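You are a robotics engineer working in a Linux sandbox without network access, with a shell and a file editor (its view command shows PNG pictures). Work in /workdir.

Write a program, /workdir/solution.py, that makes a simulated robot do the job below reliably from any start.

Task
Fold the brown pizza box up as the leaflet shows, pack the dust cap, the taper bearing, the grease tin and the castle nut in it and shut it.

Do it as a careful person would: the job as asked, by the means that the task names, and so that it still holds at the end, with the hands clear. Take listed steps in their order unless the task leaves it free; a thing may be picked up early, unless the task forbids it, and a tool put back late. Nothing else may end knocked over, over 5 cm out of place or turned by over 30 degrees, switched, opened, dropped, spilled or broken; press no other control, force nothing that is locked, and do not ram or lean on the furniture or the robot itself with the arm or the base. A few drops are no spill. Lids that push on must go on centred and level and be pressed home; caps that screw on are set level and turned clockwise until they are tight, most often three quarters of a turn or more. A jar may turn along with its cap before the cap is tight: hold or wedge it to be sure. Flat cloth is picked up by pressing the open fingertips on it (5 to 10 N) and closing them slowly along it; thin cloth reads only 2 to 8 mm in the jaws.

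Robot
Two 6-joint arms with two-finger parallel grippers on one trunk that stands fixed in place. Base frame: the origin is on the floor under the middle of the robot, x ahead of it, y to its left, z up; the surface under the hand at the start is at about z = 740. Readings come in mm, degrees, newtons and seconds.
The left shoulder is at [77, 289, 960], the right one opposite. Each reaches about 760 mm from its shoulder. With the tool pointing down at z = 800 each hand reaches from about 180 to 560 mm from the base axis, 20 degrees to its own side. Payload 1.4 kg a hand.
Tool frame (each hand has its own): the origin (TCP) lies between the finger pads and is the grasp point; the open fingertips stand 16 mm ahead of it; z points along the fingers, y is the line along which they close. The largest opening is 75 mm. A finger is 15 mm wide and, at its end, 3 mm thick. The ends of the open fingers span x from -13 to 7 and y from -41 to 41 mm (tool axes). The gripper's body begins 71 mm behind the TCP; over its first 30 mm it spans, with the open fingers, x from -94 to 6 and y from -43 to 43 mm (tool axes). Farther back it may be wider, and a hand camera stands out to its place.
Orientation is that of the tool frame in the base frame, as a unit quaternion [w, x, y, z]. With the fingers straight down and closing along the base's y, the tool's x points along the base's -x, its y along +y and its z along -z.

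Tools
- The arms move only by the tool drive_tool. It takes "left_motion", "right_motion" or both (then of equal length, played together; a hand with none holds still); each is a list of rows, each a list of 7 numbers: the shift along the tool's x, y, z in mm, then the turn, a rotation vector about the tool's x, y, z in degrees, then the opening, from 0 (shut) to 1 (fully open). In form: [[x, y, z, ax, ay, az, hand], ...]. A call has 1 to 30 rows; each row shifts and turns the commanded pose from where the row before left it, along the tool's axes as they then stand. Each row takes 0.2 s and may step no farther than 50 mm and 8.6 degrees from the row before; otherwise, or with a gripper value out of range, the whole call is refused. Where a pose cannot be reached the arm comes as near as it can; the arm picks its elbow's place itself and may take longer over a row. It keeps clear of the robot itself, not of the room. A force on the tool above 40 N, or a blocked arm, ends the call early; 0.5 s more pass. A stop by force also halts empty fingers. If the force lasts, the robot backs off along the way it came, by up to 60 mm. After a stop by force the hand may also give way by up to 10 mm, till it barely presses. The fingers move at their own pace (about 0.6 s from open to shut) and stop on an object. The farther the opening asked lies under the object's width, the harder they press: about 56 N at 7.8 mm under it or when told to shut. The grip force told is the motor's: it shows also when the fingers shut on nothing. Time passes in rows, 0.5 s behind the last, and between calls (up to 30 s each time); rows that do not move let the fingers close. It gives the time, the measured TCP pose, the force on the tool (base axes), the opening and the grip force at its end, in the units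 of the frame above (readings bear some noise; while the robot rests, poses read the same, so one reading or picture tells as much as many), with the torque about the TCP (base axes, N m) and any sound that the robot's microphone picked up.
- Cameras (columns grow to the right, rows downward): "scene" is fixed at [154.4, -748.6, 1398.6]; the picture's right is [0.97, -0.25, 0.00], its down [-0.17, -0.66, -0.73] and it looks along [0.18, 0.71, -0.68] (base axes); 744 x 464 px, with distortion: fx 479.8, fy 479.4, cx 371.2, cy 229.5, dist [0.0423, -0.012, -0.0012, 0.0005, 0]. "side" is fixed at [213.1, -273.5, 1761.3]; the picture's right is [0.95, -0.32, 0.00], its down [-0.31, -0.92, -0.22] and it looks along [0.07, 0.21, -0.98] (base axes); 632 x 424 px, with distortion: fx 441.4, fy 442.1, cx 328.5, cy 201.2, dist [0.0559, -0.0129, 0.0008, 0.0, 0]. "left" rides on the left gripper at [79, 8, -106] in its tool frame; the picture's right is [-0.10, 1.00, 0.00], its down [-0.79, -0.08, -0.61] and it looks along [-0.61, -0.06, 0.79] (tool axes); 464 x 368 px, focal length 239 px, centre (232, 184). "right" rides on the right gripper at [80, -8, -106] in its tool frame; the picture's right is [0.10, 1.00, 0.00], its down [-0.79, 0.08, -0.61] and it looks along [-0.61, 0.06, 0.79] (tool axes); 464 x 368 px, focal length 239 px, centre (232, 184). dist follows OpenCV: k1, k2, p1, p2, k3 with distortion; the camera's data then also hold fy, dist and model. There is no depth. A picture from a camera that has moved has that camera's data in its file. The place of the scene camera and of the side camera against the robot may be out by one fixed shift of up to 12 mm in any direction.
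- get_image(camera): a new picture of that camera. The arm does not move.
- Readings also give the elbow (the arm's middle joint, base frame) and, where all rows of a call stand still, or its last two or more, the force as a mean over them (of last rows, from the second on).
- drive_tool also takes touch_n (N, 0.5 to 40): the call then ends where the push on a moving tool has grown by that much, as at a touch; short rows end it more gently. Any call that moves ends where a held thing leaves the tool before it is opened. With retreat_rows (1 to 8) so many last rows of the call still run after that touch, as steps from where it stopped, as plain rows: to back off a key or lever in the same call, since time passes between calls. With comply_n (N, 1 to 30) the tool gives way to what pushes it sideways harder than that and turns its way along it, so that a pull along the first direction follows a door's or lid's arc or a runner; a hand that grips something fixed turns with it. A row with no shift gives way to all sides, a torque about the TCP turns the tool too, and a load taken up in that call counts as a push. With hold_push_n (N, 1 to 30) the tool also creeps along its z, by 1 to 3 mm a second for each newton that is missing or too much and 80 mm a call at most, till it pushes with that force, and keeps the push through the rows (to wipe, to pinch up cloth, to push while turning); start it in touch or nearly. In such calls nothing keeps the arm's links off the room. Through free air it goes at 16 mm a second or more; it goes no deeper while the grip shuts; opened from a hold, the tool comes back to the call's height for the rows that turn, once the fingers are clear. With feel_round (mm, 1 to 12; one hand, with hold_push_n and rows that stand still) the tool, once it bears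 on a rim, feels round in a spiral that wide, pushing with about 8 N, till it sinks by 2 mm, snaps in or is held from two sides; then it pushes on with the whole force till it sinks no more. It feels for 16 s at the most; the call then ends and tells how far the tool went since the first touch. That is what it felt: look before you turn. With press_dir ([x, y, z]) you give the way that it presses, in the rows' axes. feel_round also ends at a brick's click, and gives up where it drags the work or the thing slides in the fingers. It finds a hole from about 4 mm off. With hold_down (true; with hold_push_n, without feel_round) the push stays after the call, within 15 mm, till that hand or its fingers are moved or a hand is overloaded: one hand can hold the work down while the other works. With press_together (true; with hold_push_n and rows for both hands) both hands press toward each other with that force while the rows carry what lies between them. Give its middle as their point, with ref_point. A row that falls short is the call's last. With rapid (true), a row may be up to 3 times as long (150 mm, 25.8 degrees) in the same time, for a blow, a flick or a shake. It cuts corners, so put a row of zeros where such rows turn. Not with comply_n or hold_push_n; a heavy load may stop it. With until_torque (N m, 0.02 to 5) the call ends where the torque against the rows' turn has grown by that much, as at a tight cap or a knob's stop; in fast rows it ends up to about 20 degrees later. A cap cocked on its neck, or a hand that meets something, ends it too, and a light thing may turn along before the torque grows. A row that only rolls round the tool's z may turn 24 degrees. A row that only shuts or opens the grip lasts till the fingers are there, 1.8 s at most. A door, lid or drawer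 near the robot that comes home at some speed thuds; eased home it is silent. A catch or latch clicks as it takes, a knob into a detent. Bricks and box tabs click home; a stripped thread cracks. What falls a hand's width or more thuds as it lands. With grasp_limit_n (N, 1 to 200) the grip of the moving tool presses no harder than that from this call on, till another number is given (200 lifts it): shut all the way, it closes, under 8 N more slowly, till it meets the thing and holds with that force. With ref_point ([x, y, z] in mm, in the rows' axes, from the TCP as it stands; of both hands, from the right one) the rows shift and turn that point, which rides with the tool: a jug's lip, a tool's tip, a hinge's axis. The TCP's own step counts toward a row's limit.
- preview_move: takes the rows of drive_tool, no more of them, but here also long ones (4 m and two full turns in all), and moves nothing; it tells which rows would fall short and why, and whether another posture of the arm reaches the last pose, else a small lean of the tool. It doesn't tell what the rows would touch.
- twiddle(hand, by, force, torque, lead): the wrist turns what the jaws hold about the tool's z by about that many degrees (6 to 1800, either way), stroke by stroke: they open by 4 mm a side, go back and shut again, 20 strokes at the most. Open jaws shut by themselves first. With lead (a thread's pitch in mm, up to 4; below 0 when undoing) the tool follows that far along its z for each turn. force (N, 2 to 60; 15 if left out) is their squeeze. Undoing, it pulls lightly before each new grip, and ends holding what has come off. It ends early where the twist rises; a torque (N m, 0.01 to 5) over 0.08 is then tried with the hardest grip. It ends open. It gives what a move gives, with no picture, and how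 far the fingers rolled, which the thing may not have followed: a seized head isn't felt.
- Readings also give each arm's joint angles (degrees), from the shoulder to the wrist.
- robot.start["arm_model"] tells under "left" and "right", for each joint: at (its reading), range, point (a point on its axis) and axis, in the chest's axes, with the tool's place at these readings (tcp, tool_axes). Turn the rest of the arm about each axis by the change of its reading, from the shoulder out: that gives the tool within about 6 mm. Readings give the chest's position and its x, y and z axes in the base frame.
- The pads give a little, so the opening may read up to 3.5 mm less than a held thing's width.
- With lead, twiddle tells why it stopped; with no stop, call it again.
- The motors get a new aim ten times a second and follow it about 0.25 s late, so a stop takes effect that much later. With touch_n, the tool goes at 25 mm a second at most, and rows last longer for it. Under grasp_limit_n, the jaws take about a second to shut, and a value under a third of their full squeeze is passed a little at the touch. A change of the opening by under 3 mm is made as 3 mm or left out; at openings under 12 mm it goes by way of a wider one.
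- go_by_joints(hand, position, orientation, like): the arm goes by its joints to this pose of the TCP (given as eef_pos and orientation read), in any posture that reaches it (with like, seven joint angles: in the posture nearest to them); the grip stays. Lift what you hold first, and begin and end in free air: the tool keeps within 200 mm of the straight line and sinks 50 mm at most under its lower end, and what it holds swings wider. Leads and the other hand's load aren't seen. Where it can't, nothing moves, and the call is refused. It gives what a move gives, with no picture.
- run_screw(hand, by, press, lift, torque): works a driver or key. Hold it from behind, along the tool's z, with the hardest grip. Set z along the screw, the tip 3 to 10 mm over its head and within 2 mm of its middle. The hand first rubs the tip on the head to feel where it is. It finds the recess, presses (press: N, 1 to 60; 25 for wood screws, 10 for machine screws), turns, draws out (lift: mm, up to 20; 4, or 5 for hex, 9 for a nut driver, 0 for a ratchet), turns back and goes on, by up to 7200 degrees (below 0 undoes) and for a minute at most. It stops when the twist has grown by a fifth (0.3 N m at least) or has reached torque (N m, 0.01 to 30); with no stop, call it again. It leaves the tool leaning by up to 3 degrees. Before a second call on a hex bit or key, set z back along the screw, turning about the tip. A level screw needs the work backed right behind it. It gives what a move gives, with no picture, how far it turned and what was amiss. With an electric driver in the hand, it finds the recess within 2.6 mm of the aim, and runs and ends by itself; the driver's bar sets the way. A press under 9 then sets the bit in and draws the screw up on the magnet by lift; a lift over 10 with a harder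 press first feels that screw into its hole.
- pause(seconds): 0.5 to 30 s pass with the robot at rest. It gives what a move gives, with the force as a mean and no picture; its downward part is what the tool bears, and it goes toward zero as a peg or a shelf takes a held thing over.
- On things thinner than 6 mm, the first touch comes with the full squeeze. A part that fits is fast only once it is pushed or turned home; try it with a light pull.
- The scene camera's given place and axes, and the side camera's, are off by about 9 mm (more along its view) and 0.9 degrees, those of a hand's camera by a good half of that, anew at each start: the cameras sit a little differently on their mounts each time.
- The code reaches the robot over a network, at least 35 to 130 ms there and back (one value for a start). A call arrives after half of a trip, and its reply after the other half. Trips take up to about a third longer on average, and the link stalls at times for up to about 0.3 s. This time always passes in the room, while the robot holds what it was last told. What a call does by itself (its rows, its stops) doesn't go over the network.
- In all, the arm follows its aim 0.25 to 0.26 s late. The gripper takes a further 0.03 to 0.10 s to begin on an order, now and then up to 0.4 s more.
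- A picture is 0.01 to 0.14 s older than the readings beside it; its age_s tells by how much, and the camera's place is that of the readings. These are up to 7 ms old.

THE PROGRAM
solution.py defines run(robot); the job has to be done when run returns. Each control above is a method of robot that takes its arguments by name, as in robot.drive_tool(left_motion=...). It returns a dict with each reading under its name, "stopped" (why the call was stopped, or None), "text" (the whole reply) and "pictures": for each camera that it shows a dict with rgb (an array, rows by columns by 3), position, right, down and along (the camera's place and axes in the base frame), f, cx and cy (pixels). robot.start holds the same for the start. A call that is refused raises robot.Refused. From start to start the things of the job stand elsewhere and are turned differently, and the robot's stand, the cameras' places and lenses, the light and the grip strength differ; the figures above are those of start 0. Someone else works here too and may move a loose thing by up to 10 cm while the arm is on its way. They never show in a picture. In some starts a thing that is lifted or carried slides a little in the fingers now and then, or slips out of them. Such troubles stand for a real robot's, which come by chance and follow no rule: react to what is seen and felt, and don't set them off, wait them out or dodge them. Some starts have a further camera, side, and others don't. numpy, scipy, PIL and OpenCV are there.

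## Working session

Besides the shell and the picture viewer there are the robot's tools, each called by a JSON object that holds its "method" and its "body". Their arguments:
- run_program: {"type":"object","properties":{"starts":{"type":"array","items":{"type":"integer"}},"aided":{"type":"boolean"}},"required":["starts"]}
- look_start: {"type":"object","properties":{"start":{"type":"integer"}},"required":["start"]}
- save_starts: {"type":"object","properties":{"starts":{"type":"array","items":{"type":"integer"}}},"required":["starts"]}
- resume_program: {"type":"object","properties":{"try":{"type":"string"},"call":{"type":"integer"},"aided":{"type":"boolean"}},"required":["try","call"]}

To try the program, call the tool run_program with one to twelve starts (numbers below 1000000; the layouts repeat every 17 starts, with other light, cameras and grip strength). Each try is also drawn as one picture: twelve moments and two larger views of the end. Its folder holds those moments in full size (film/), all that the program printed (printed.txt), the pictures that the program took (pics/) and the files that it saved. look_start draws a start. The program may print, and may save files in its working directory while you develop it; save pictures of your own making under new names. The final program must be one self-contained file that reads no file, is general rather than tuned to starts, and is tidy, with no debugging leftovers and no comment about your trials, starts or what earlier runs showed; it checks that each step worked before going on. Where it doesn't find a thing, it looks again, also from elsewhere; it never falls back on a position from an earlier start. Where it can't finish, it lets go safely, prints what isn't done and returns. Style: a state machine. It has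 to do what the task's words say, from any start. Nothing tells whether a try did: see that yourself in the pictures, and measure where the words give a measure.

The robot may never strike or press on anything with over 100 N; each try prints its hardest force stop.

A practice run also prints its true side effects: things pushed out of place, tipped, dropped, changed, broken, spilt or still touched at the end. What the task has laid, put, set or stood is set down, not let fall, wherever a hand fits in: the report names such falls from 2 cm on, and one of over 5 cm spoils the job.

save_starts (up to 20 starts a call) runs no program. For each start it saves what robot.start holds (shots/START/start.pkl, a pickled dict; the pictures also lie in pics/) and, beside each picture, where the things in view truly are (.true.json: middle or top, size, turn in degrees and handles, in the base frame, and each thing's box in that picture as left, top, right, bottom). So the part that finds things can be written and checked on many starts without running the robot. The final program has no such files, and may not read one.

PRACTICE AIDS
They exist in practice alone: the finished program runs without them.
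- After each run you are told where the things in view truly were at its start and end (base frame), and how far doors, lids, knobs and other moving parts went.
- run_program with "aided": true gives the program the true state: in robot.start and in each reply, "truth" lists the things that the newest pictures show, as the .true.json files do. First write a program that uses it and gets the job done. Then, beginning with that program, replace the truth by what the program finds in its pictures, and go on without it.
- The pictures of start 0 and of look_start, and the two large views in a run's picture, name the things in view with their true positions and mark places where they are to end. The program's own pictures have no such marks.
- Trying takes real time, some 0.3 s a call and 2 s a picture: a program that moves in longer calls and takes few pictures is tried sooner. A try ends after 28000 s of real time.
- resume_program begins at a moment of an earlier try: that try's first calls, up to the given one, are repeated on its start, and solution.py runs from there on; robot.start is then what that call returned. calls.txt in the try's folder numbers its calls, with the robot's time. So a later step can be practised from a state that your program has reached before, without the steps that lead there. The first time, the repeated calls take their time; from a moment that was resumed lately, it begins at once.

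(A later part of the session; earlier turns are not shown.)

View /workdir/w/leaf.png

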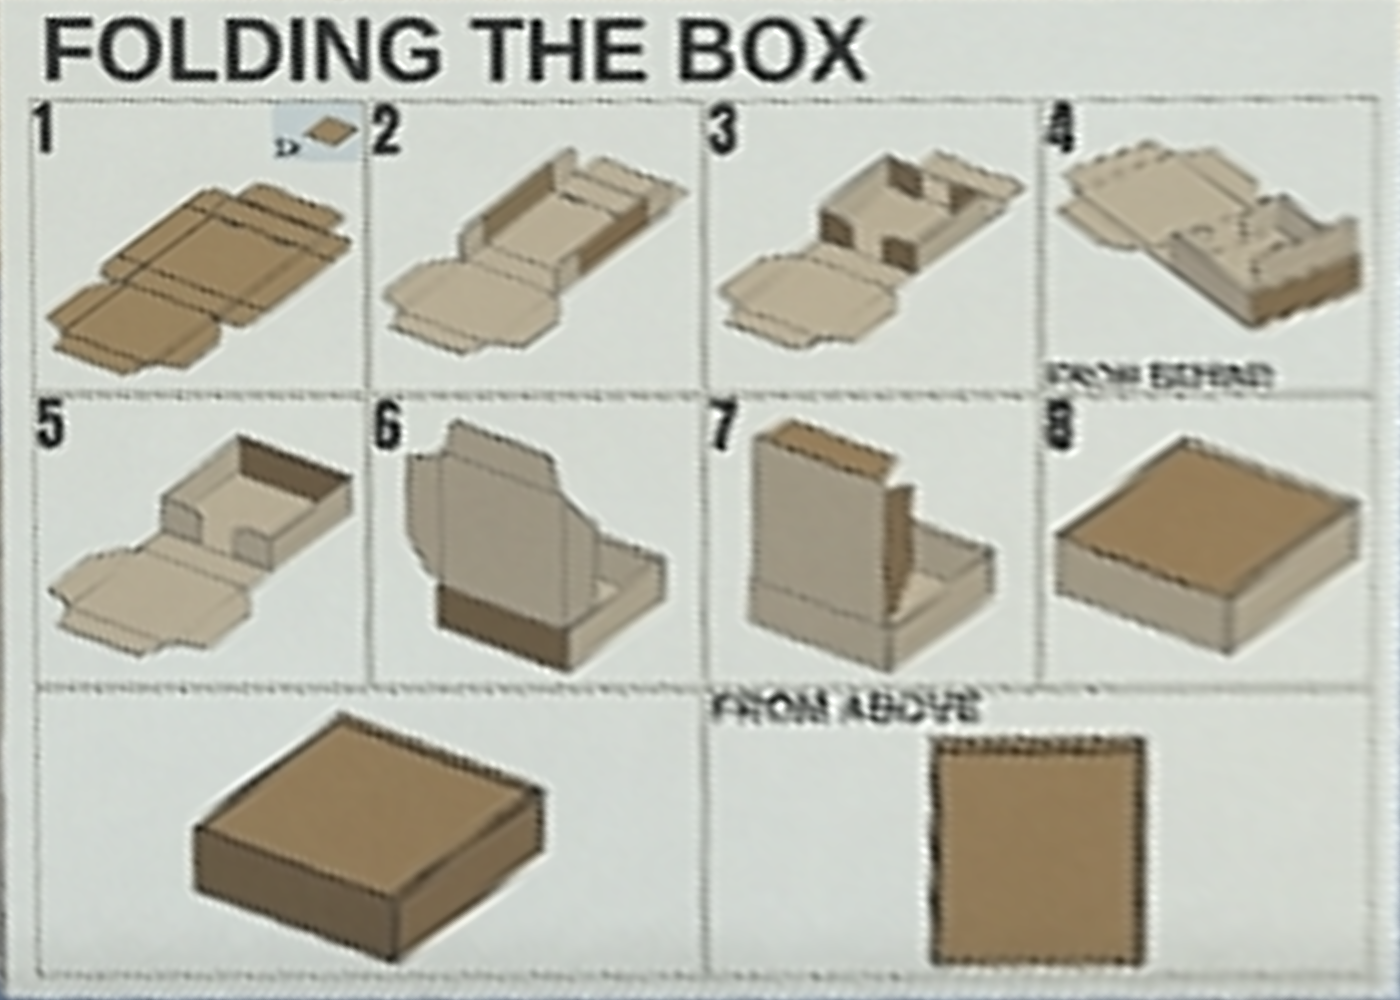

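```bash
cd /workdir; python3 -c "
import json,glob,pickle,numpy as np,collections
A=collections.defaultdict(lambda: collections.defaultdict(list))
for s in range(17):
    T={}
    for f in glob.glob(f'shots/{s}/pics/*.true.json'):
        for t in json.load(open(f))['things']: T[t['name']]=t
    b=T['brown pizza box']; a=np.radians(b['yaw']); R=np.array([[np.cos(a),-np.sin(a),0],[np.sin(a),np.cos(a),0],[0,0,1]]); c=np.array(b['centre'])
    for n,t in T.items():
        if n.startswith('brown pizza box '):
            for k in ['centre','pivot','top']:
                if k in t: A[n][k].append(R.T@(np.array(t[k])-c))
            if 'axis' in t: A[n]['axis'].append(R.T@np.array(t['axis']))
            if 'handles' in t: A[n]['h'].append(R.T@(np.array(t['handles'][0])-c))
            if 'shut_open' in t: A[n]['so'].append(t['shut_open'])
        else:
            A[n]['size'].append(t['size'])
np.set_printoptions(precision=1,suppress=True)
for n in sorted(A):
    print(n,{k:(np.mean(v,0).round(1).tolist(),np.std(v,0).max().round(1).item()) for k,v in A[n].items()})
"

```

```text
brown pizza box {'size': ([168.0, 178.0, 3.0], 0.0)}
brown pizza box back wall {'centre': ([0.3, 115.0, 0.0], 0.6), 'pivot': ([0.2, 89.1, 0.0], 0.5), 'axis': ([1.0, -0.0, 0.0], 0.0), 'so': ([90.0, 0.0], 0.0)}
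brown pizza box front wall {'centre': ([-0.1, -114.8, 0.0], 0.6), 'pivot': ([0.1, -89.1, 0.0], 0.6), 'axis': ([-1.0, 0.0, 0.0], 0.0), 'so': ([90.0, 0.0], 0.0)}
brown pizza box inner wall {'centre': ([-0.1, -172.1, 0.0], 0.8), 'pivot': ([-0.1, -146.8, 0.0], 0.6), 'axis': ([-1.0, 0.0, 0.0], 0.0), 'h': ([-0.0, -189.1, 0.0], 0.9), 'so': ([90.0, 0.0], 0.0)}
brown pizza box inside {'top': ([0.1, 1.8, 2.0], 0.4)}
brown pizza box left back ear {'centre': ([-109.4, 114.4, 0.0], 0.5), 'pivot': ([-110.1, 86.0, 0.0], 0.7), 'axis': ([1.0, 0.0, 0.0], 0.0), 'h': ([-99.1, 136.5, 0.0], 0.7), 'so': ([90.0, 0.0], 0.0)}
brown pizza box left front ear {'centre': ([-109.5, -114.7, 0.0], 0.7), 'pivot': ([-110.3, -85.3, 0.0], 0.6), 'axis': ([-1.0, 0.0, 0.0], 0.0), 'h': ([-99.5, -137.5, 0.0], 0.7), 'so': ([90.0, 0.0], 0.0)}
brown pizza box left lid wing {'centre': ([-99.0, 228.0, 0.0], 1.1), 'pivot': ([-79.1, 224.7, 0.0], 1.1), 'axis': ([0.0, 1.0, 0.0], 0.0), 'h': ([-113.9, 239.6, 0.0], 1.2), 'so': ([90.0, 0.0], 0.0)}
brown pizza box left side {'centre': ([-109.6, 0.2, 0.0], 0.5), 'pivot': ([-83.9, 0.2, 0.0], 0.5), 'axis': ([0.0, 1.0, 0.0], 0.0), 'so': ([90.0, 0.0], 0.0)}
brown pizza box lid {'centre': ([0.1, 224.3, 0.0], 1.1), 'pivot': ([0.1, 140.2, 0.0], 0.7), 'axis': ([1.0, 0.0, 0.0], 0.0), 'so': ([90.0, 0.0], 0.0)}
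brown pizza box lid flap {'centre': ([0.1, 329.1, 0.0], 1.5), 'pivot': ([0.1, 308.2, 0.0], 1.3), 'axis': ([1.0, -0.0, 0.0], 0.0), 'h': ([0.1, 343.2, 0.0], 1.5), 'so': ([90.0, 0.0], 0.0)}
brown pizza box right back ear {'centre': ([109.7, 114.0, 0.0], 0.6), 'pivot': ([110.6, 85.5, 0.0], 0.5), 'axis': ([1.0, -0.0, 0.0], 0.0), 'h': ([105.4, 135.8, 0.0], 0.7), 'so': ([90.0, 0.0], 0.0)}
brown pizza box right front ear {'centre': ([109.5, -115.2, 0.0], 0.6), 'pivot': ([110.1, -85.8, 0.0], 0.6), 'axis': ([-1.0, 0.0, 0.0], 0.0), 'h': ([105.1, -137.8, 0.0], 0.7), 'so': ([90.0, 0.0], 0.0)}
brown pizza box right lid wing {'centre': ([99.4, 227.4, 0.0], 0.9), 'pivot': ([80.0, 224.1, 0.0], 1.1), 'axis': ([0.0, -1.0, 0.0], 0.0), 'h': ([114.7, 239.1, 0.0], 1.2), 'so': ([90.0, 0.0], 0.0)}
brown pizza box right side {'centre': ([109.7, -0.1, 0.0], 0.5), 'pivot': ([84.0, -0.2, 0.0], 0.6), 'axis': ([-0.0, -1.0, 0.0], 0.0), 'so': ([90.0, 0.0], 0.0)}
brown pizza box wall top {'centre': ([-0.3, -143.6, 0.0], 0.7), 'pivot': ([-0.1, -140.0, 0.0], 0.8), 'axis': ([-1.0, 0.0, 0.0], 0.0), 'so': ([90.0, 0.0], 0.0)}
castle nut {'size': ([30.0, 35.0, 19.0], 0.0)}
dust cap {'size': ([52.0, 52.0, 19.0], 0.0)}
grease tin {'size': ([55.0, 55.0, 19.0], 0.0)}
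taper bearing {'size': ([50.0, 50.0, 18.0], 0.0)}
```

```bash
cd /workdir; cat > w/ortho.py <<'E'
import json,glob,pickle,numpy as np,cv2
def proj(p,P):
    d=P-np.array(p['position']); x=d@np.array(p['right']); y=d@np.array(p['down']); z=d@np.array(p['along'])
    x=x/z;y=y/z
    if 'dist' in p:
        k1,k2,p1,p2,k3=p['dist']; r2=x*x+y*y; g=1+k1*r2+k2*r2*r2+k3*r2**3
        x,y=x*g+2*p1*x*y+p2*(r2+2*x*x),y*g+p1*(r2+2*y*y)+2*p2*x*y
    return np.stack([p['f']*x+p['cx'],p.get('fy',p['f'])*y+p['cy']],-1)
def truth(s):
    T={}
    for f in glob.glob(f'shots/{s}/pics/*.true.json'):
        for t in json.load(open(f))['things']: T[t['name']]=t
    return T
if __name__=='__main__':
  ims=[]
  for s,cam in [(7,'scene'),(14,'scene')]:
    d=pickle.load(open(f'shots/{s}/start.pkl','rb')); b=truth(s)['brown pizza box']
    a=np.radians(b['yaw']); R=np.array([[np.cos(a),-np.sin(a),0],[np.sin(a),np.cos(a),0],[0,0,1]]); c=np.array(b['centre'])
    v,u=np.meshgrid(np.arange(-230,380,1/3),np.arange(-160,160,1/3))
    P=np.stack([u,v,u*0+2],-1)@R.T+c
    m=proj(d['pictures'][cam],P).astype(np.float32)
    ims.append(cv2.remap(d['pictures'][cam]['rgb'],m,None,cv2.INTER_CUBIC)[...,::-1])
  cv2.imwrite('w/o.png',np.vstack(ims))
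E
python3 w/ortho.py
```

```text
(no output)
```

View /workdir/w/o.png

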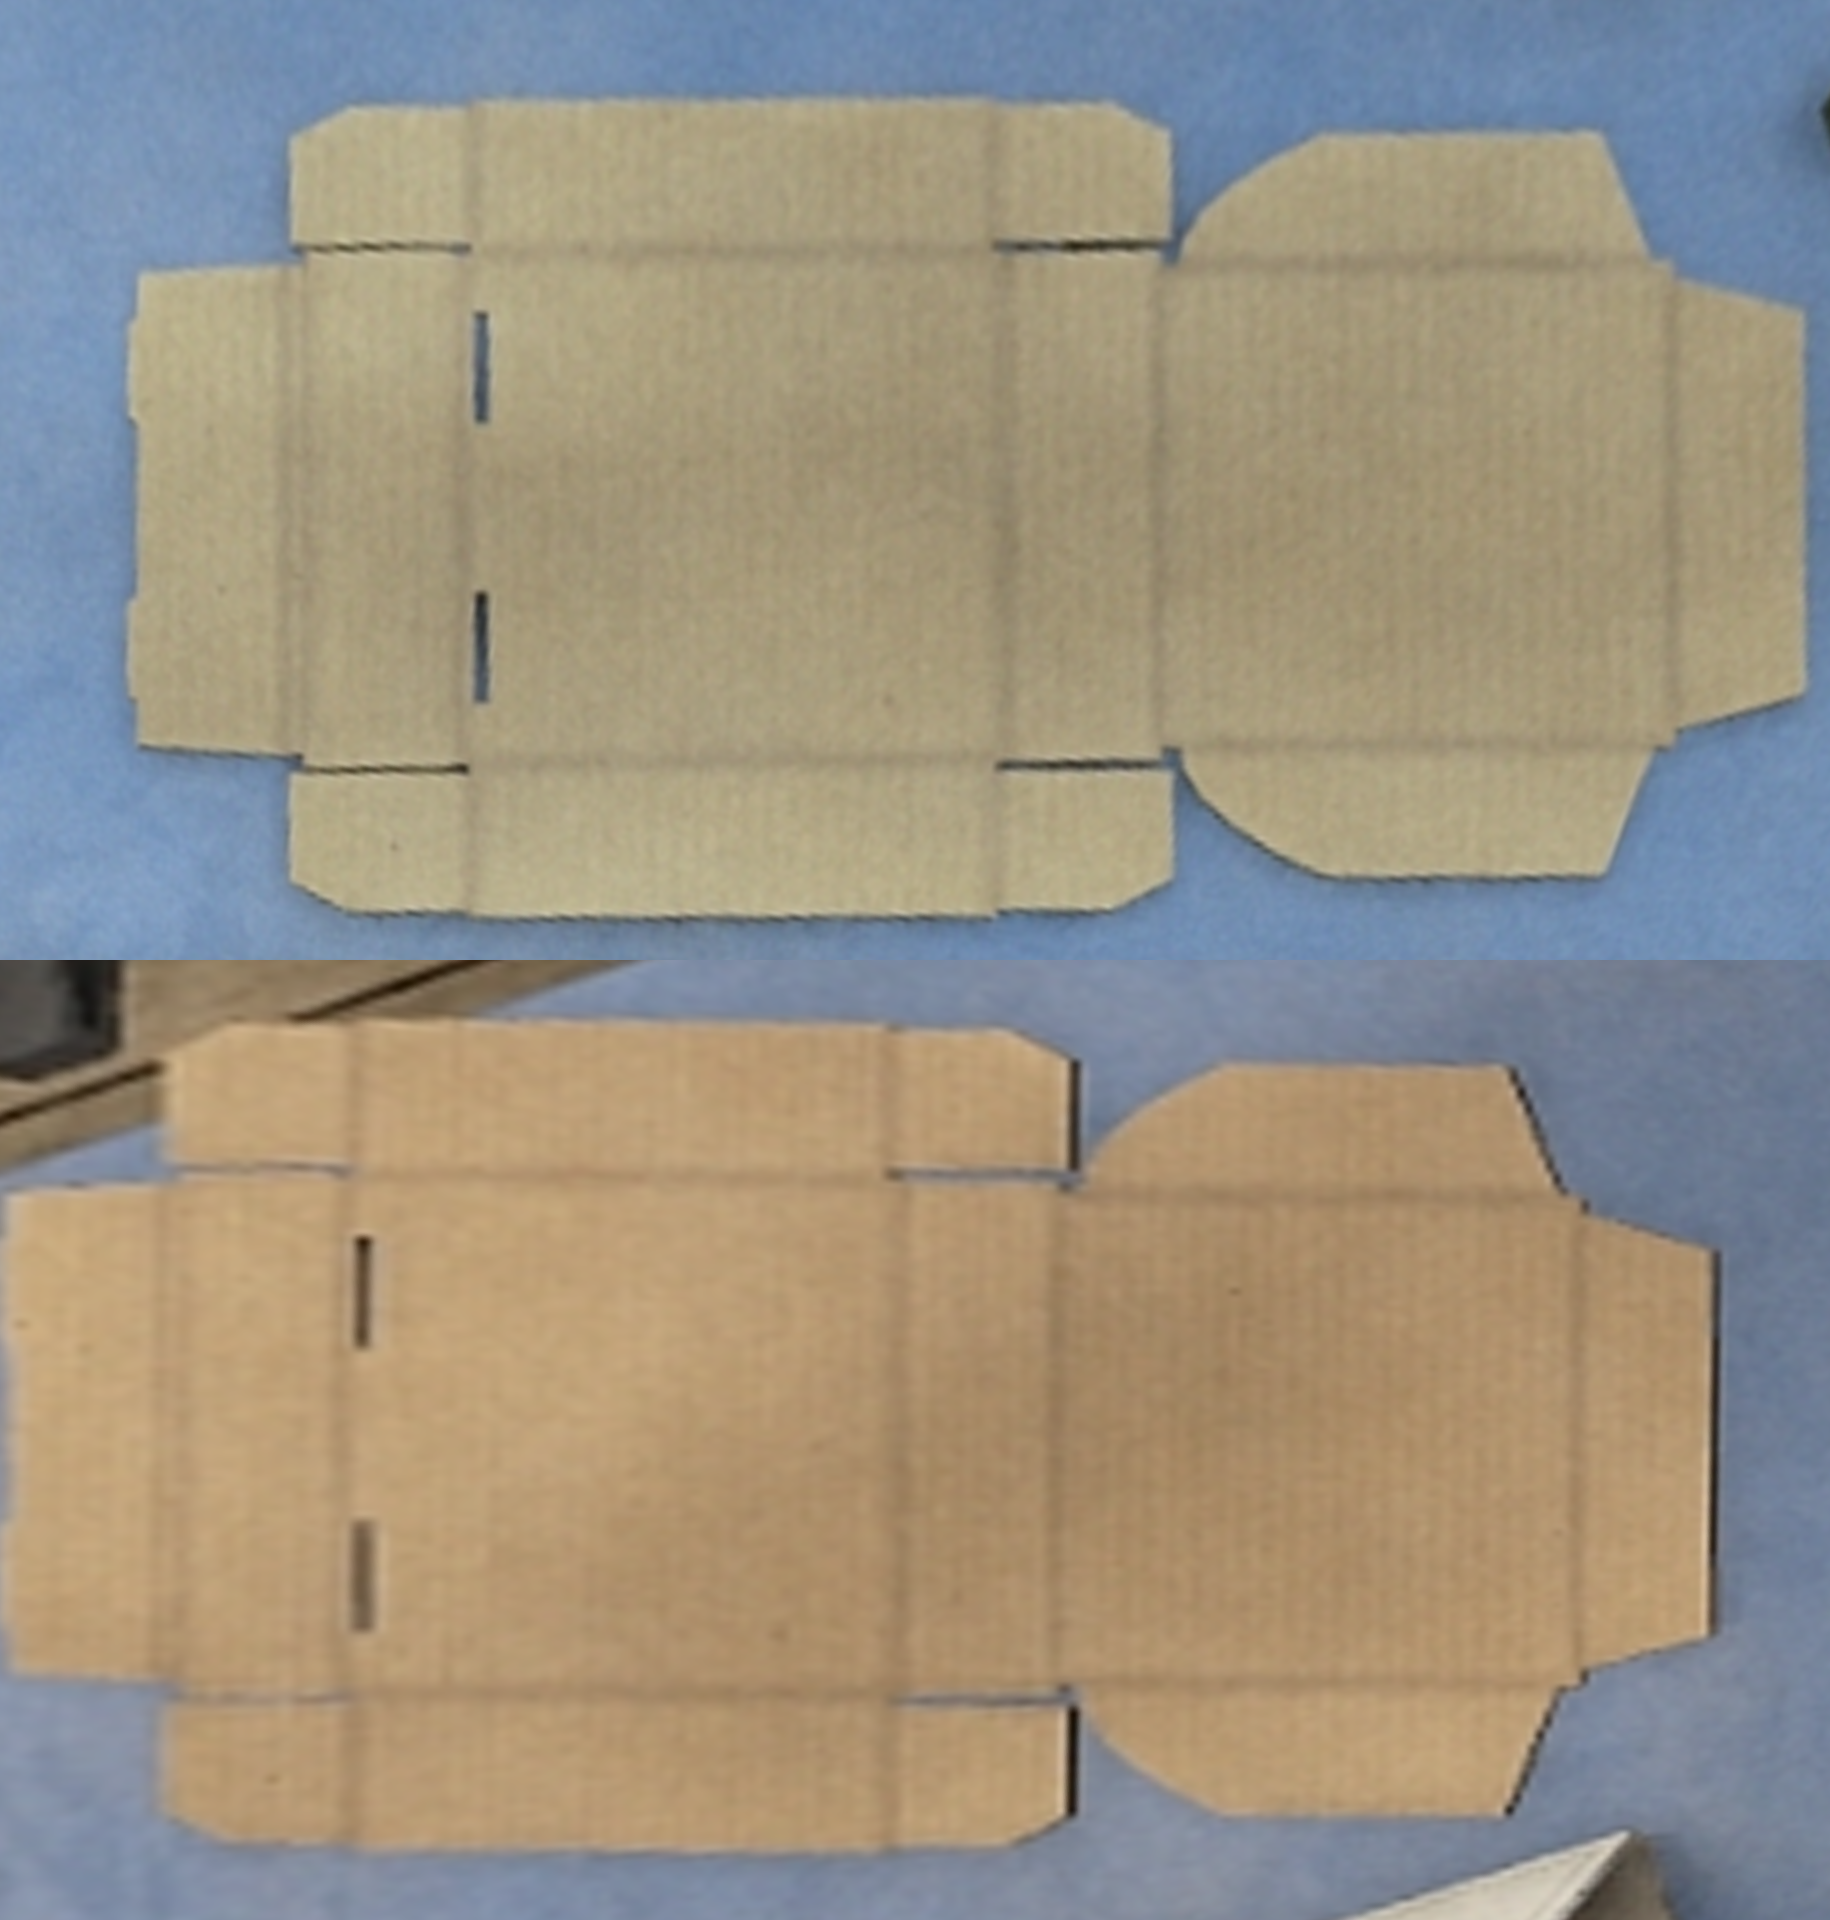

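```bash
cd /workdir
cat > solution.py <<'E'
import os, sys, time
import numpy as np
def run(robot):
    print(os.getcwd(), os.listdir('.'), sys.version, os.path.exists('/workdir/w'))
    print([a for a in dir(robot) if not a.startswith('_')])
    t=time.time()
    r = robot.drive_tool(left_motion=[[0,0,20,0,0,0,0]]*3, right_motion=[[0,-20,20,0,0,0,0.5]]*3)
    print(time.time()-t)
    print(r['text']); print(list(r.keys()), list(r['pictures'].keys()))
    print(r.get('truth'))
    r = robot.drive_tool(left_motion=[[0,0,0,0,0,0,0]]*3)
    print(r['text'])
    t=time.time()
    r = robot.get_image(camera='left')
    print(time.time()-t)
    print(r['text']); print(list(r.keys()), list(r['pictures'].keys()))
    print(r.get('truth'))
    r = robot.preview_move(left_motion=[[-400,0,0,0,0,0,0]])
    print(r)
    r = robot.pause(seconds=0.5)
    print(r['text']); print(list(r.keys()))
    r = robot.get_image(camera='right')
    r = robot.get_image(camera='scene')
E
```

```text
(no output)
```

{"method": "run_program", "body": {"starts": [7], "aided": true}}

```text
start 7: the program ran to its end; ended at 4 s after 7 calls; force stops 0; side effects: none; picture: runs/002_start7/film.png
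truly, at the start (base frame, mm): brown pizza box middle [433.0, -53.0, 741.0], turned 0.0 degrees; dust cap middle [291.0, -372.0, 749.0], turned -15.0 degrees; brown pizza box inside top [433.0, -51.0, 743.0], turned 0.0 degrees; taper bearing middle [398.0, -391.0, 749.0], turned -2.0 degrees; grease tin middle [548.0, 400.0, 749.0], turned -127.0 degrees; castle nut middle [306.0, 323.0, 749.0], turned 110.0 degrees; brown pizza box left front ear middle [323.0, -167.0, 741.0], turned to -0.0 degrees (shut 90.0, open 0.0); brown pizza box wall top middle [433.0, -196.0, 741.0], turned to -0.0 degrees (shut 90.0, open 0.0); brown pizza box front wall middle [433.0, -168.0, 741.0], turned to -0.0 degrees (shut 90.0, open 0.0); brown pizza box inner wall middle [432.0, -225.0, 741.0], turned to -0.0 degrees (shut 90.0, open 0.0); brown pizza box left side middle [323.0, -52.0, 741.0], turned to 0.0 degrees (shut 90.0, open 0.0); brown pizza box left back ear middle [324.0, 62.0, 741.0], turned to 0.0 degrees (shut 90.0, open 0.0); brown pizza box right front ear middle [542.0, -168.0, 741.0], turned to -0.0 degrees (shut 90.0, open 0.0); brown pizza box left lid wing middle [335.0, 175.0, 741.0], turned to 0.0 degrees (shut 90.0, open 0.0); brown pizza box back wall middle [434.0, 62.0, 741.0], turned to -0.0 degrees (shut 90.0, open 0.0); brown pizza box right side middle [543.0, -53.0, 741.0], turned to 0.0 degrees (shut 90.0, open 0.0)
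truly, at the end (base frame, mm): brown pizza box middle [433.0, -53.0, 741.0], turned 0.0 degrees; dust cap middle [291.0, -372.0, 749.0], turned -15.0 degrees; brown pizza box inside top [433.0, -51.0, 743.0], turned 0.0 degrees; taper bearing middle [398.0, -391.0, 749.0], turned -2.0 degrees; grease tin middle [548.0, 400.0, 749.0], turned -127.0 degrees; castle nut middle [306.0, 323.0, 749.0], turned 110.0 degrees; brown pizza box left front ear middle [323.0, -167.0, 741.0], turned to -0.0 degrees (shut 90.0, open 0.0); brown pizza box inner wall middle [432.0, -225.0, 741.0], turned to -0.0 degrees (shut 90.0, open 0.0); brown pizza box wall top middle [433.0, -196.0, 741.0], turned to -0.0 degrees (shut 90.0, open 0.0); brown pizza box front wall middle [433.0, -168.0, 741.0], turned to -0.0 degrees (shut 90.0, open 0.0); brown pizza box left back ear middle [324.0, 62.0, 741.0], turned to 0.0 degrees (shut 90.0, open 0.0); brown pizza box left side middle [323.0, -52.0, 741.0], turned to 0.0 degrees (shut 90.0, open 0.0); brown pizza box left lid wing middle [335.0, 175.0, 741.0], turned to 0.0 degrees (shut 90.0, open 0.0); brown pizza box right front ear middle [542.0, -168.0, 741.0], turned to -0.0 degrees (shut 90.0, open 0.0); brown pizza box back wall middle [434.0, 62.0, 741.0], turned to -0.0 degrees (shut 90.0, open 0.0); brown pizza box lid middle [434.0, 172.0, 741.0], turned to 0.0 degrees (shut 90.0, open 0.0)
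truly, parts that move: brown pizza box left front ear turns from 90 (shut) to 0 (open) degrees: -0 at the start, -0 to -0 on the way, -0 at the end; brown pizza box wall top turns from 90 (shut) to 0 (open) degrees: -0 at the start, -0 to -0 on the way, -0 at the end; brown pizza box front wall turns from 90 (shut) to 0 (open) degrees: -0 at the start, -0 to -0 on the way, -0 at the end; brown pizza box inner wall turns from 90 (shut) to 0 (open) degrees: -0 at the start, -0 to -0 on the way, -0 at the end; brown pizza box left side turns from 90 (shut) to 0 (open) degrees: 0 at the start, 0 to 0 on the way, 0 at the end; brown pizza box left back ear turns from 90 (shut) to 0 (open) degrees: 0 at the start, 0 to 0 on the way, 0 at the end; brown pizza box right front ear turns from 90 (shut) to 0 (open) degrees: -0 at the start, -0 to -0 on the way, -0 at the end; brown pizza box left lid wing turns from 90 (shut) to 0 (open) degrees: 0 at the start, 0 to 0 on the way, 0 at the end
 0.0], 'pivot': [433.0, -142.0, 741.0], 'now': -0.0, 'shut_open': [90.0, 0.0]}, {'name': 'brown pizza box left back ear', 'centre': [324.0, 62.0, 741.0], 'handles': [[334.0, 84.0, 741.0]], 'moves': 'turns', 'axis': [1.0, 0.0, 0.0], 'pivot': [323.0, 33.0, 741.0], 'now': 0.0, 'shut_open': [90.0, 0.0]}, {'name': 'brown pizza box left side', 'centre': [323.0, -52.0, 741.0], 'moves': 'turns', 'axis': [0.0, 1.0, 0.0], 'pivot': [349.0, -52.0, 741.0], 'now': 0.0, 'shut_open': [90.0, 0.0]}, {'name': 'brown pizza box left lid wing', 'centre': [335.0, 175.0, 741.0], 'handles': [[320.0, 187.0, 741.0]], 'moves': 'turns', 'axis': [0.0, 1.0, 0.0], 'pivot': [354.0, 172.0, 741.0], 'now': 0.0, 'shut_open': [90.0, 0.0]}, {'name': 'brown pizza box right front ear', 'centre': [542.0, -168.0, 741.0], 'handles': [[538.0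, -191.0, 741.0]], 'moves': 'turns', 'axis': [-1.0, 0.0, 0.0], 'pivot': [543.0, -139.0, 741.0], 'now': -0.0, 'shut_open': [90.0, 0.0]}, {'name': 'brown pizza box back wall', 'centre': [434.0, 62.0, 741.0], 'moves': 'turns', 'axis': [1.0, 0.0, 0.0], 'pivot': [433.0, 36.0, 741.0], 'now': -0.0, 'shut_open': [90.0, 0.0]}, {'name': 'brown pizza box lid', 'centre': [434.0, 172.0, 741.0], 'moves': 'turns', 'axis': [1.0, 0.0, 0.0], 'pivot': [434.0, 87.0, 741.0], 'now': 0.0, 'shut_open': [90.0, 0.0]}], 'pictures': {}}
time: 3.7
left_eef_pos: [260.6, 72.2, 950.7]
left_orientation: [-0.004, 0.003, 1.0, 0.0]
left_contact_force: [3.6, -3.2, 0.0]
left_mean force: [2.68, -2.67, 0.82]
left_moment: [0.0, 0.04, 0.01]
left_width: 0.0
left_finger_force: 44.3
left_joint angles: [42.9, 14.2, 0.0, 95.3, 70.8, 89.7, 42.5]
left_elbow: [121.8, 242.1, 1215.8]
right_eef_pos: [337.4, -257.3, 893.7]
right_orientation: [-0.004, 0.001, 1.0, -0.001]
right_contact_force: [0.6, 0.1, 0.9]
right_mean force: [0.42, 0.09, 1.25]
right_moment: [0.02, 0.01, -0.06]
right_width: 38.0
right_finger_force: 0.0
right_joint angles: [7.7, 14.8, 0.0, 107.9, 57.8, 90.1, 7.8]
right_elbow: [146.1, -288.0, 1215.0]
chest position: [0.0, -0.1, 960.1]
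chest axes: [[1.0, 0.0, 0.0], [0.0, 1.0, 0.0], [0.0, 0.0, 1.0]]
['stopped', 'text', 'time', 'left_eef_pos', 'left_orientation', 'left_contact_force', 'left_mean force', 'left_moment', 'left_width', 'left_finger_force', 'left_joint angles', 'left_elbow', 'right_eef_pos', 'right_orientation', 'right_contact_force', 'right_mean force', 'right_moment', 'right_width', 'right_finger_force', 'right_joint angles', 'right_elbow', 'chest position', 'chest axes', 'truth', 'pictures']
```

```bash
cd /workdir; ls -R runs/002_start7; cut -c1-600 runs/002_start7/printed.txt | grep -v -E "chest|elbow"; cat runs/002_start7/calls.txt | cut -c1-300
```

```text
runs/002_start7:
calls.txt
film
film.png
pics
printed.txt
solution.py

runs/002_start7/film:
00_0s.png
01_0s.png
02_0s.png
03_4s.png
04_4s.png
05_4s.png
06_4s.png
07_4s.png
08_4s.png
09_4s.png
10_4s.png
11_4s.png

runs/002_start7/pics:
000_left.json
000_left.png
000_right.json
000_right.png
000_scene.json
000_scene.png
000_side.json
000_side.png
003_left.json
003_left.png
006_right.json
006_right.png
007_scene.json
007_scene.png
/workdir/runs/002_start7 ['.link', 'solution.py', 'printed.txt', 'pics'] 3.13.15 (main, Aug  5 2026, 12:25:43) [GCC 15.3.0] True
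['Refused', 'start']
0.9889602661132812
time: 1.2
left_eef_pos: [260.7, 72.1, 950.7]
left_orientation: [-0.004, 0.003, 1.0, 0.0]
left_contact_force: [2.1, -2.6, 2.0]
left_moment: [0.02, 0.02, 0.0]
left_width: 0.0
left_finger_force: 44.6
left_joint angles: [42.9, 14.3, 0.0, 95.3, 70.8, 89.7, 42.5]
right_eef_pos: [337.8, -256.9, 894.0]
right_orientation: [-0.003, 0.001, 1.0, -0.001]
right_contact_force: [-0.4, -0.4, 3.0]
right_moment: [-0.03, 0.09, -0.05]
right_width: 38.0
right_finger_force: 0.1
right_joint angles: [7.7, 14.8, 0.0, 107.8, 57.8, 90.1, 7.8]
left joints allow a turn about the tool's z of: [170.0, -70.0]
right joints allow a turn about the tool's z of: [110.0, -130.0]
[{'name': 'brown pizza box', 'centre': [433.0, -53.0, 741.0], 'size': [168.0, 178.0, 3.0], 'yaw': 0.0, 'tilt': 0, 'foot_top_z': [740.0, 743.0]}, {'name': 'dust cap', 'centre': [291.0, -372.0, 749.0], 'size': [52.0, 52.0, 19.0], 'yaw': -15.0, 'tilt': 0, 'foot_top_z': [740.0, 759.0]}, {'name': 'brown pizza box inside', 'top': [433.0, -51.0, 743.0], 'size': [141.0, 141.0], 'yaw': 0.0}, {'name': 'taper bearing', 'centre': [398.0, -391.0, 749.0], 'size': [50.0, 50.0, 18.0], 'yaw': -2.0, 'tilt': 0, 'foot_top_z': [740.0, 758.0]}, {'name': 'grease tin', 'centre': [548.0, 400.0, 749.0], 'size': [55.0, 
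time: 2.4
left_eef_pos: [260.6, 72.2, 950.7]
left_orientation: [-0.004, 0.003, 1.0, 0.0]
left_contact_force: [3.1, -1.6, 1.1]
left_mean force: [2.77, -2.44, 1.03]
left_moment: [0.02, 0.02, 0.0]
left_width: 0.0
left_finger_force: 44.9
left_joint angles: [42.9, 14.3, 0.0, 95.3, 70.8, 89.7, 42.5]
right_eef_pos: [337.5, -257.2, 893.8]
right_orientation: [-0.004, 0.001, 1.0, -0.001]
right_contact_force: [0.0, 0.7, 1.8]
right_mean force: [0.58, 0.11, 1.65]
right_moment: [-0.03, 0.04, 0.0]
right_width: 38.0
right_finger_force: 0.0
right_joint angles: [7.7, 14.8, 0.0, 107.8, 57.8, 90.1, 7.8]
left joints allow a turn about the tool's z of: [170.0, -70.0]
0.7321476936340332
taken
['stopped', 'text', 'taken', 'truth', 'pictures'] ['left']
[{'name': 'brown pizza box', 'centre': [433.0, -53.0, 741.0], 'size': [168.0, 178.0, 3.0], 'yaw': 0.0, 'tilt': 0, 'foot_top_z': [740.0, 743.0]}, {'name': 'dust cap', 'centre': [291.0, -372.0, 749.0], 'size': [52.0, 52.0, 19.0], 'yaw': -15.0, 'tilt': 0, 'foot_top_z': [740.0, 759.0]}, {'name': 'brown pizza box inside', 'top': [433.0, -51.0, 743.0], 'size': [141.0, 141.0], 'yaw': 0.0}, {'name': 'taper bearing', 'centre': [398.0, -391.0, 749.0], 'size': [50.0, 50.0, 18.0], 'yaw': -2.0, 'tilt': 0, 'foot_top_z': [740.0, 758.0]}, {'name': 'grease tin', 'centre': [548.0, 400.0, 749.0], 'size': [55.0, 
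{'stopped': None, 'text': 'left hand would fall short: row 1 (row 1: joint 4 at its end (1 is at the shoulder); short by 243.0 mm and 0.0 degrees; no clear posture reaches the last pose from here)', 'left hand would fall short': 'row 1 (row 1: joint 4 at its end (1 is at the shoulder); short by 243.0 mm and 0.0 degrees; no clear posture reaches the last pose from here)', 'truth': [{'name': 'brown pizza box', 'centre': [433.0, -53.0, 741.0], 'size': [168.0, 178.0, 3.0], 'yaw': 0.0, 'tilt': 0, 'foot_top_z': [740.0, 743.0]}, {'name': 'dust cap', 'centre': [291.0, -372.0, 749.0], 'size': [52.0, 52
time: 3.7
left_eef_pos: [260.6, 72.2, 950.7]
left_orientation: [-0.004, 0.003, 1.0, 0.0]
left_contact_force: [3.6, -3.2, 0.0]
left_mean force: [2.68, -2.67, 0.82]
left_moment: [0.0, 0.04, 0.01]
left_width: 0.0
left_finger_force: 44.3
left_joint angles: [42.9, 14.2, 0.0, 95.3, 70.8, 89.7, 42.5]
right_eef_pos: [337.4, -257.3, 893.7]
right_orientation: [-0.004, 0.001, 1.0, -0.001]
right_contact_force: [0.6, 0.1, 0.9]
right_mean force: [0.42, 0.09, 1.25]
right_moment: [0.02, 0.01, -0.06]
right_width: 38.0
right_finger_force: 0.0
right_joint angles: [7.7, 14.8, 0.0, 107.9, 57.8, 90.1, 7.8]
1 1.2 s drive_tool
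2 2.4 s drive_tool
3 2.5 s get_image
4 2.6 s preview_move
5 3.7 s pause
6 3.8 s get_image
7 3.9 s get_image
```

View /workdir/runs/002_start7/film.png

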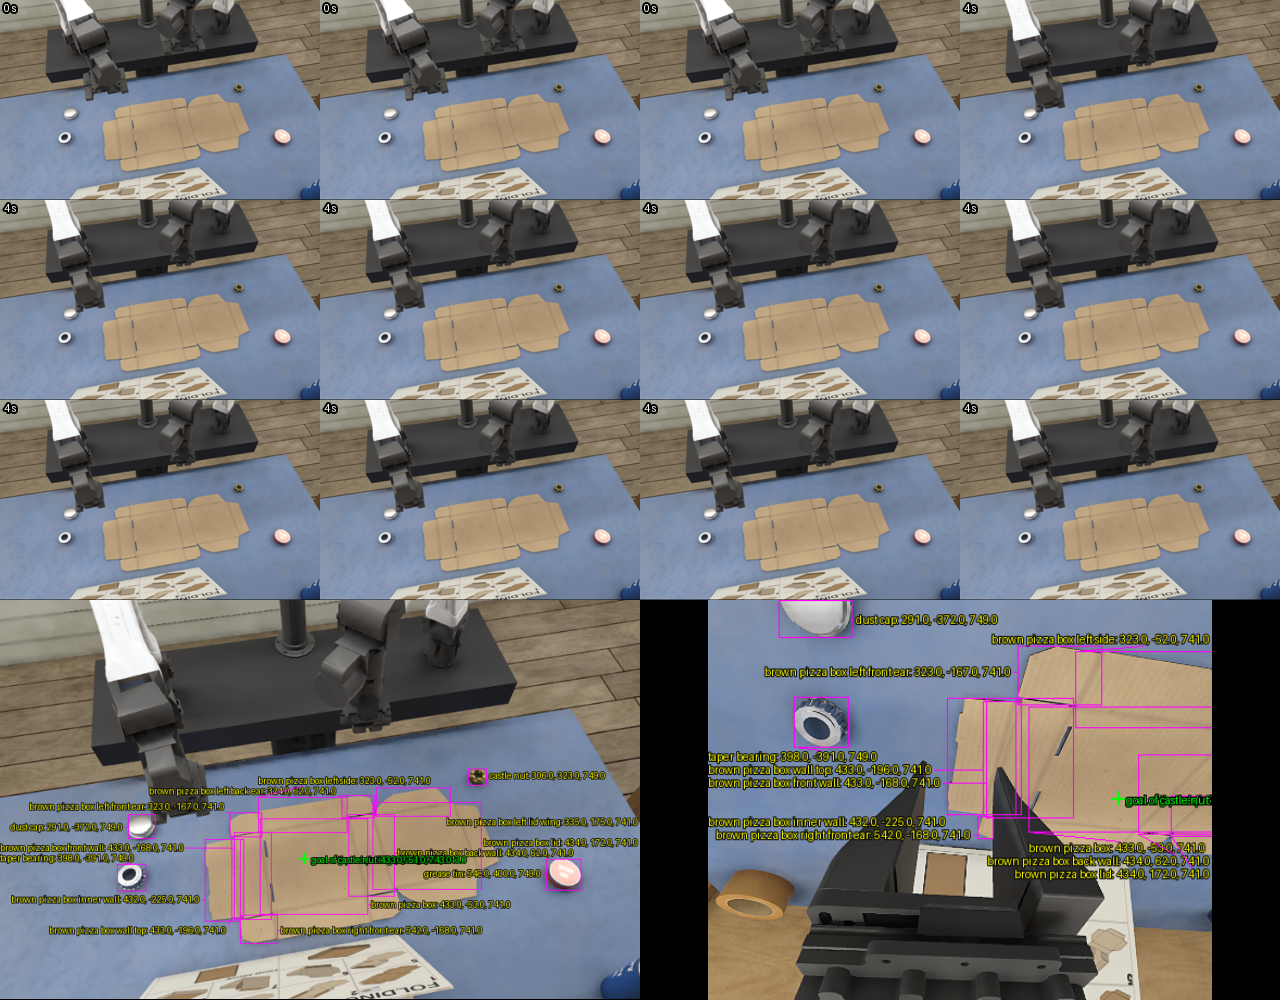

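```bash
cd /workdir; python3 -c "
import cv2,numpy as np
a=cv2.imread('runs/002_start7/pics/003_left.png'); b=cv2.imread('runs/002_start7/pics/000_left.png')
top=cv2.resize(np.hstack([a,b]),None,fx=2,fy=2,interpolation=cv2.INTER_CUBIC)
def g(x): return (255*(x/255.)**0.6).astype(np.uint8)
c=cv2.imread('shots/2/pics/000_scene.png')[0:240,190:480]
d=cv2.imread('shots/3/pics/000_scene.png')[30:270,170:460]
e=cv2.imread('shots/11/pics/000_scene.png')[0:240,170:460]
bot=cv2.resize(np.hstack([c,d,e]),(1856,512),interpolation=cv2.INTER_CUBIC)
cv2.imwrite('w/o.png',g(np.vstack([top,bot])))
"
```

```text
(no output)
```

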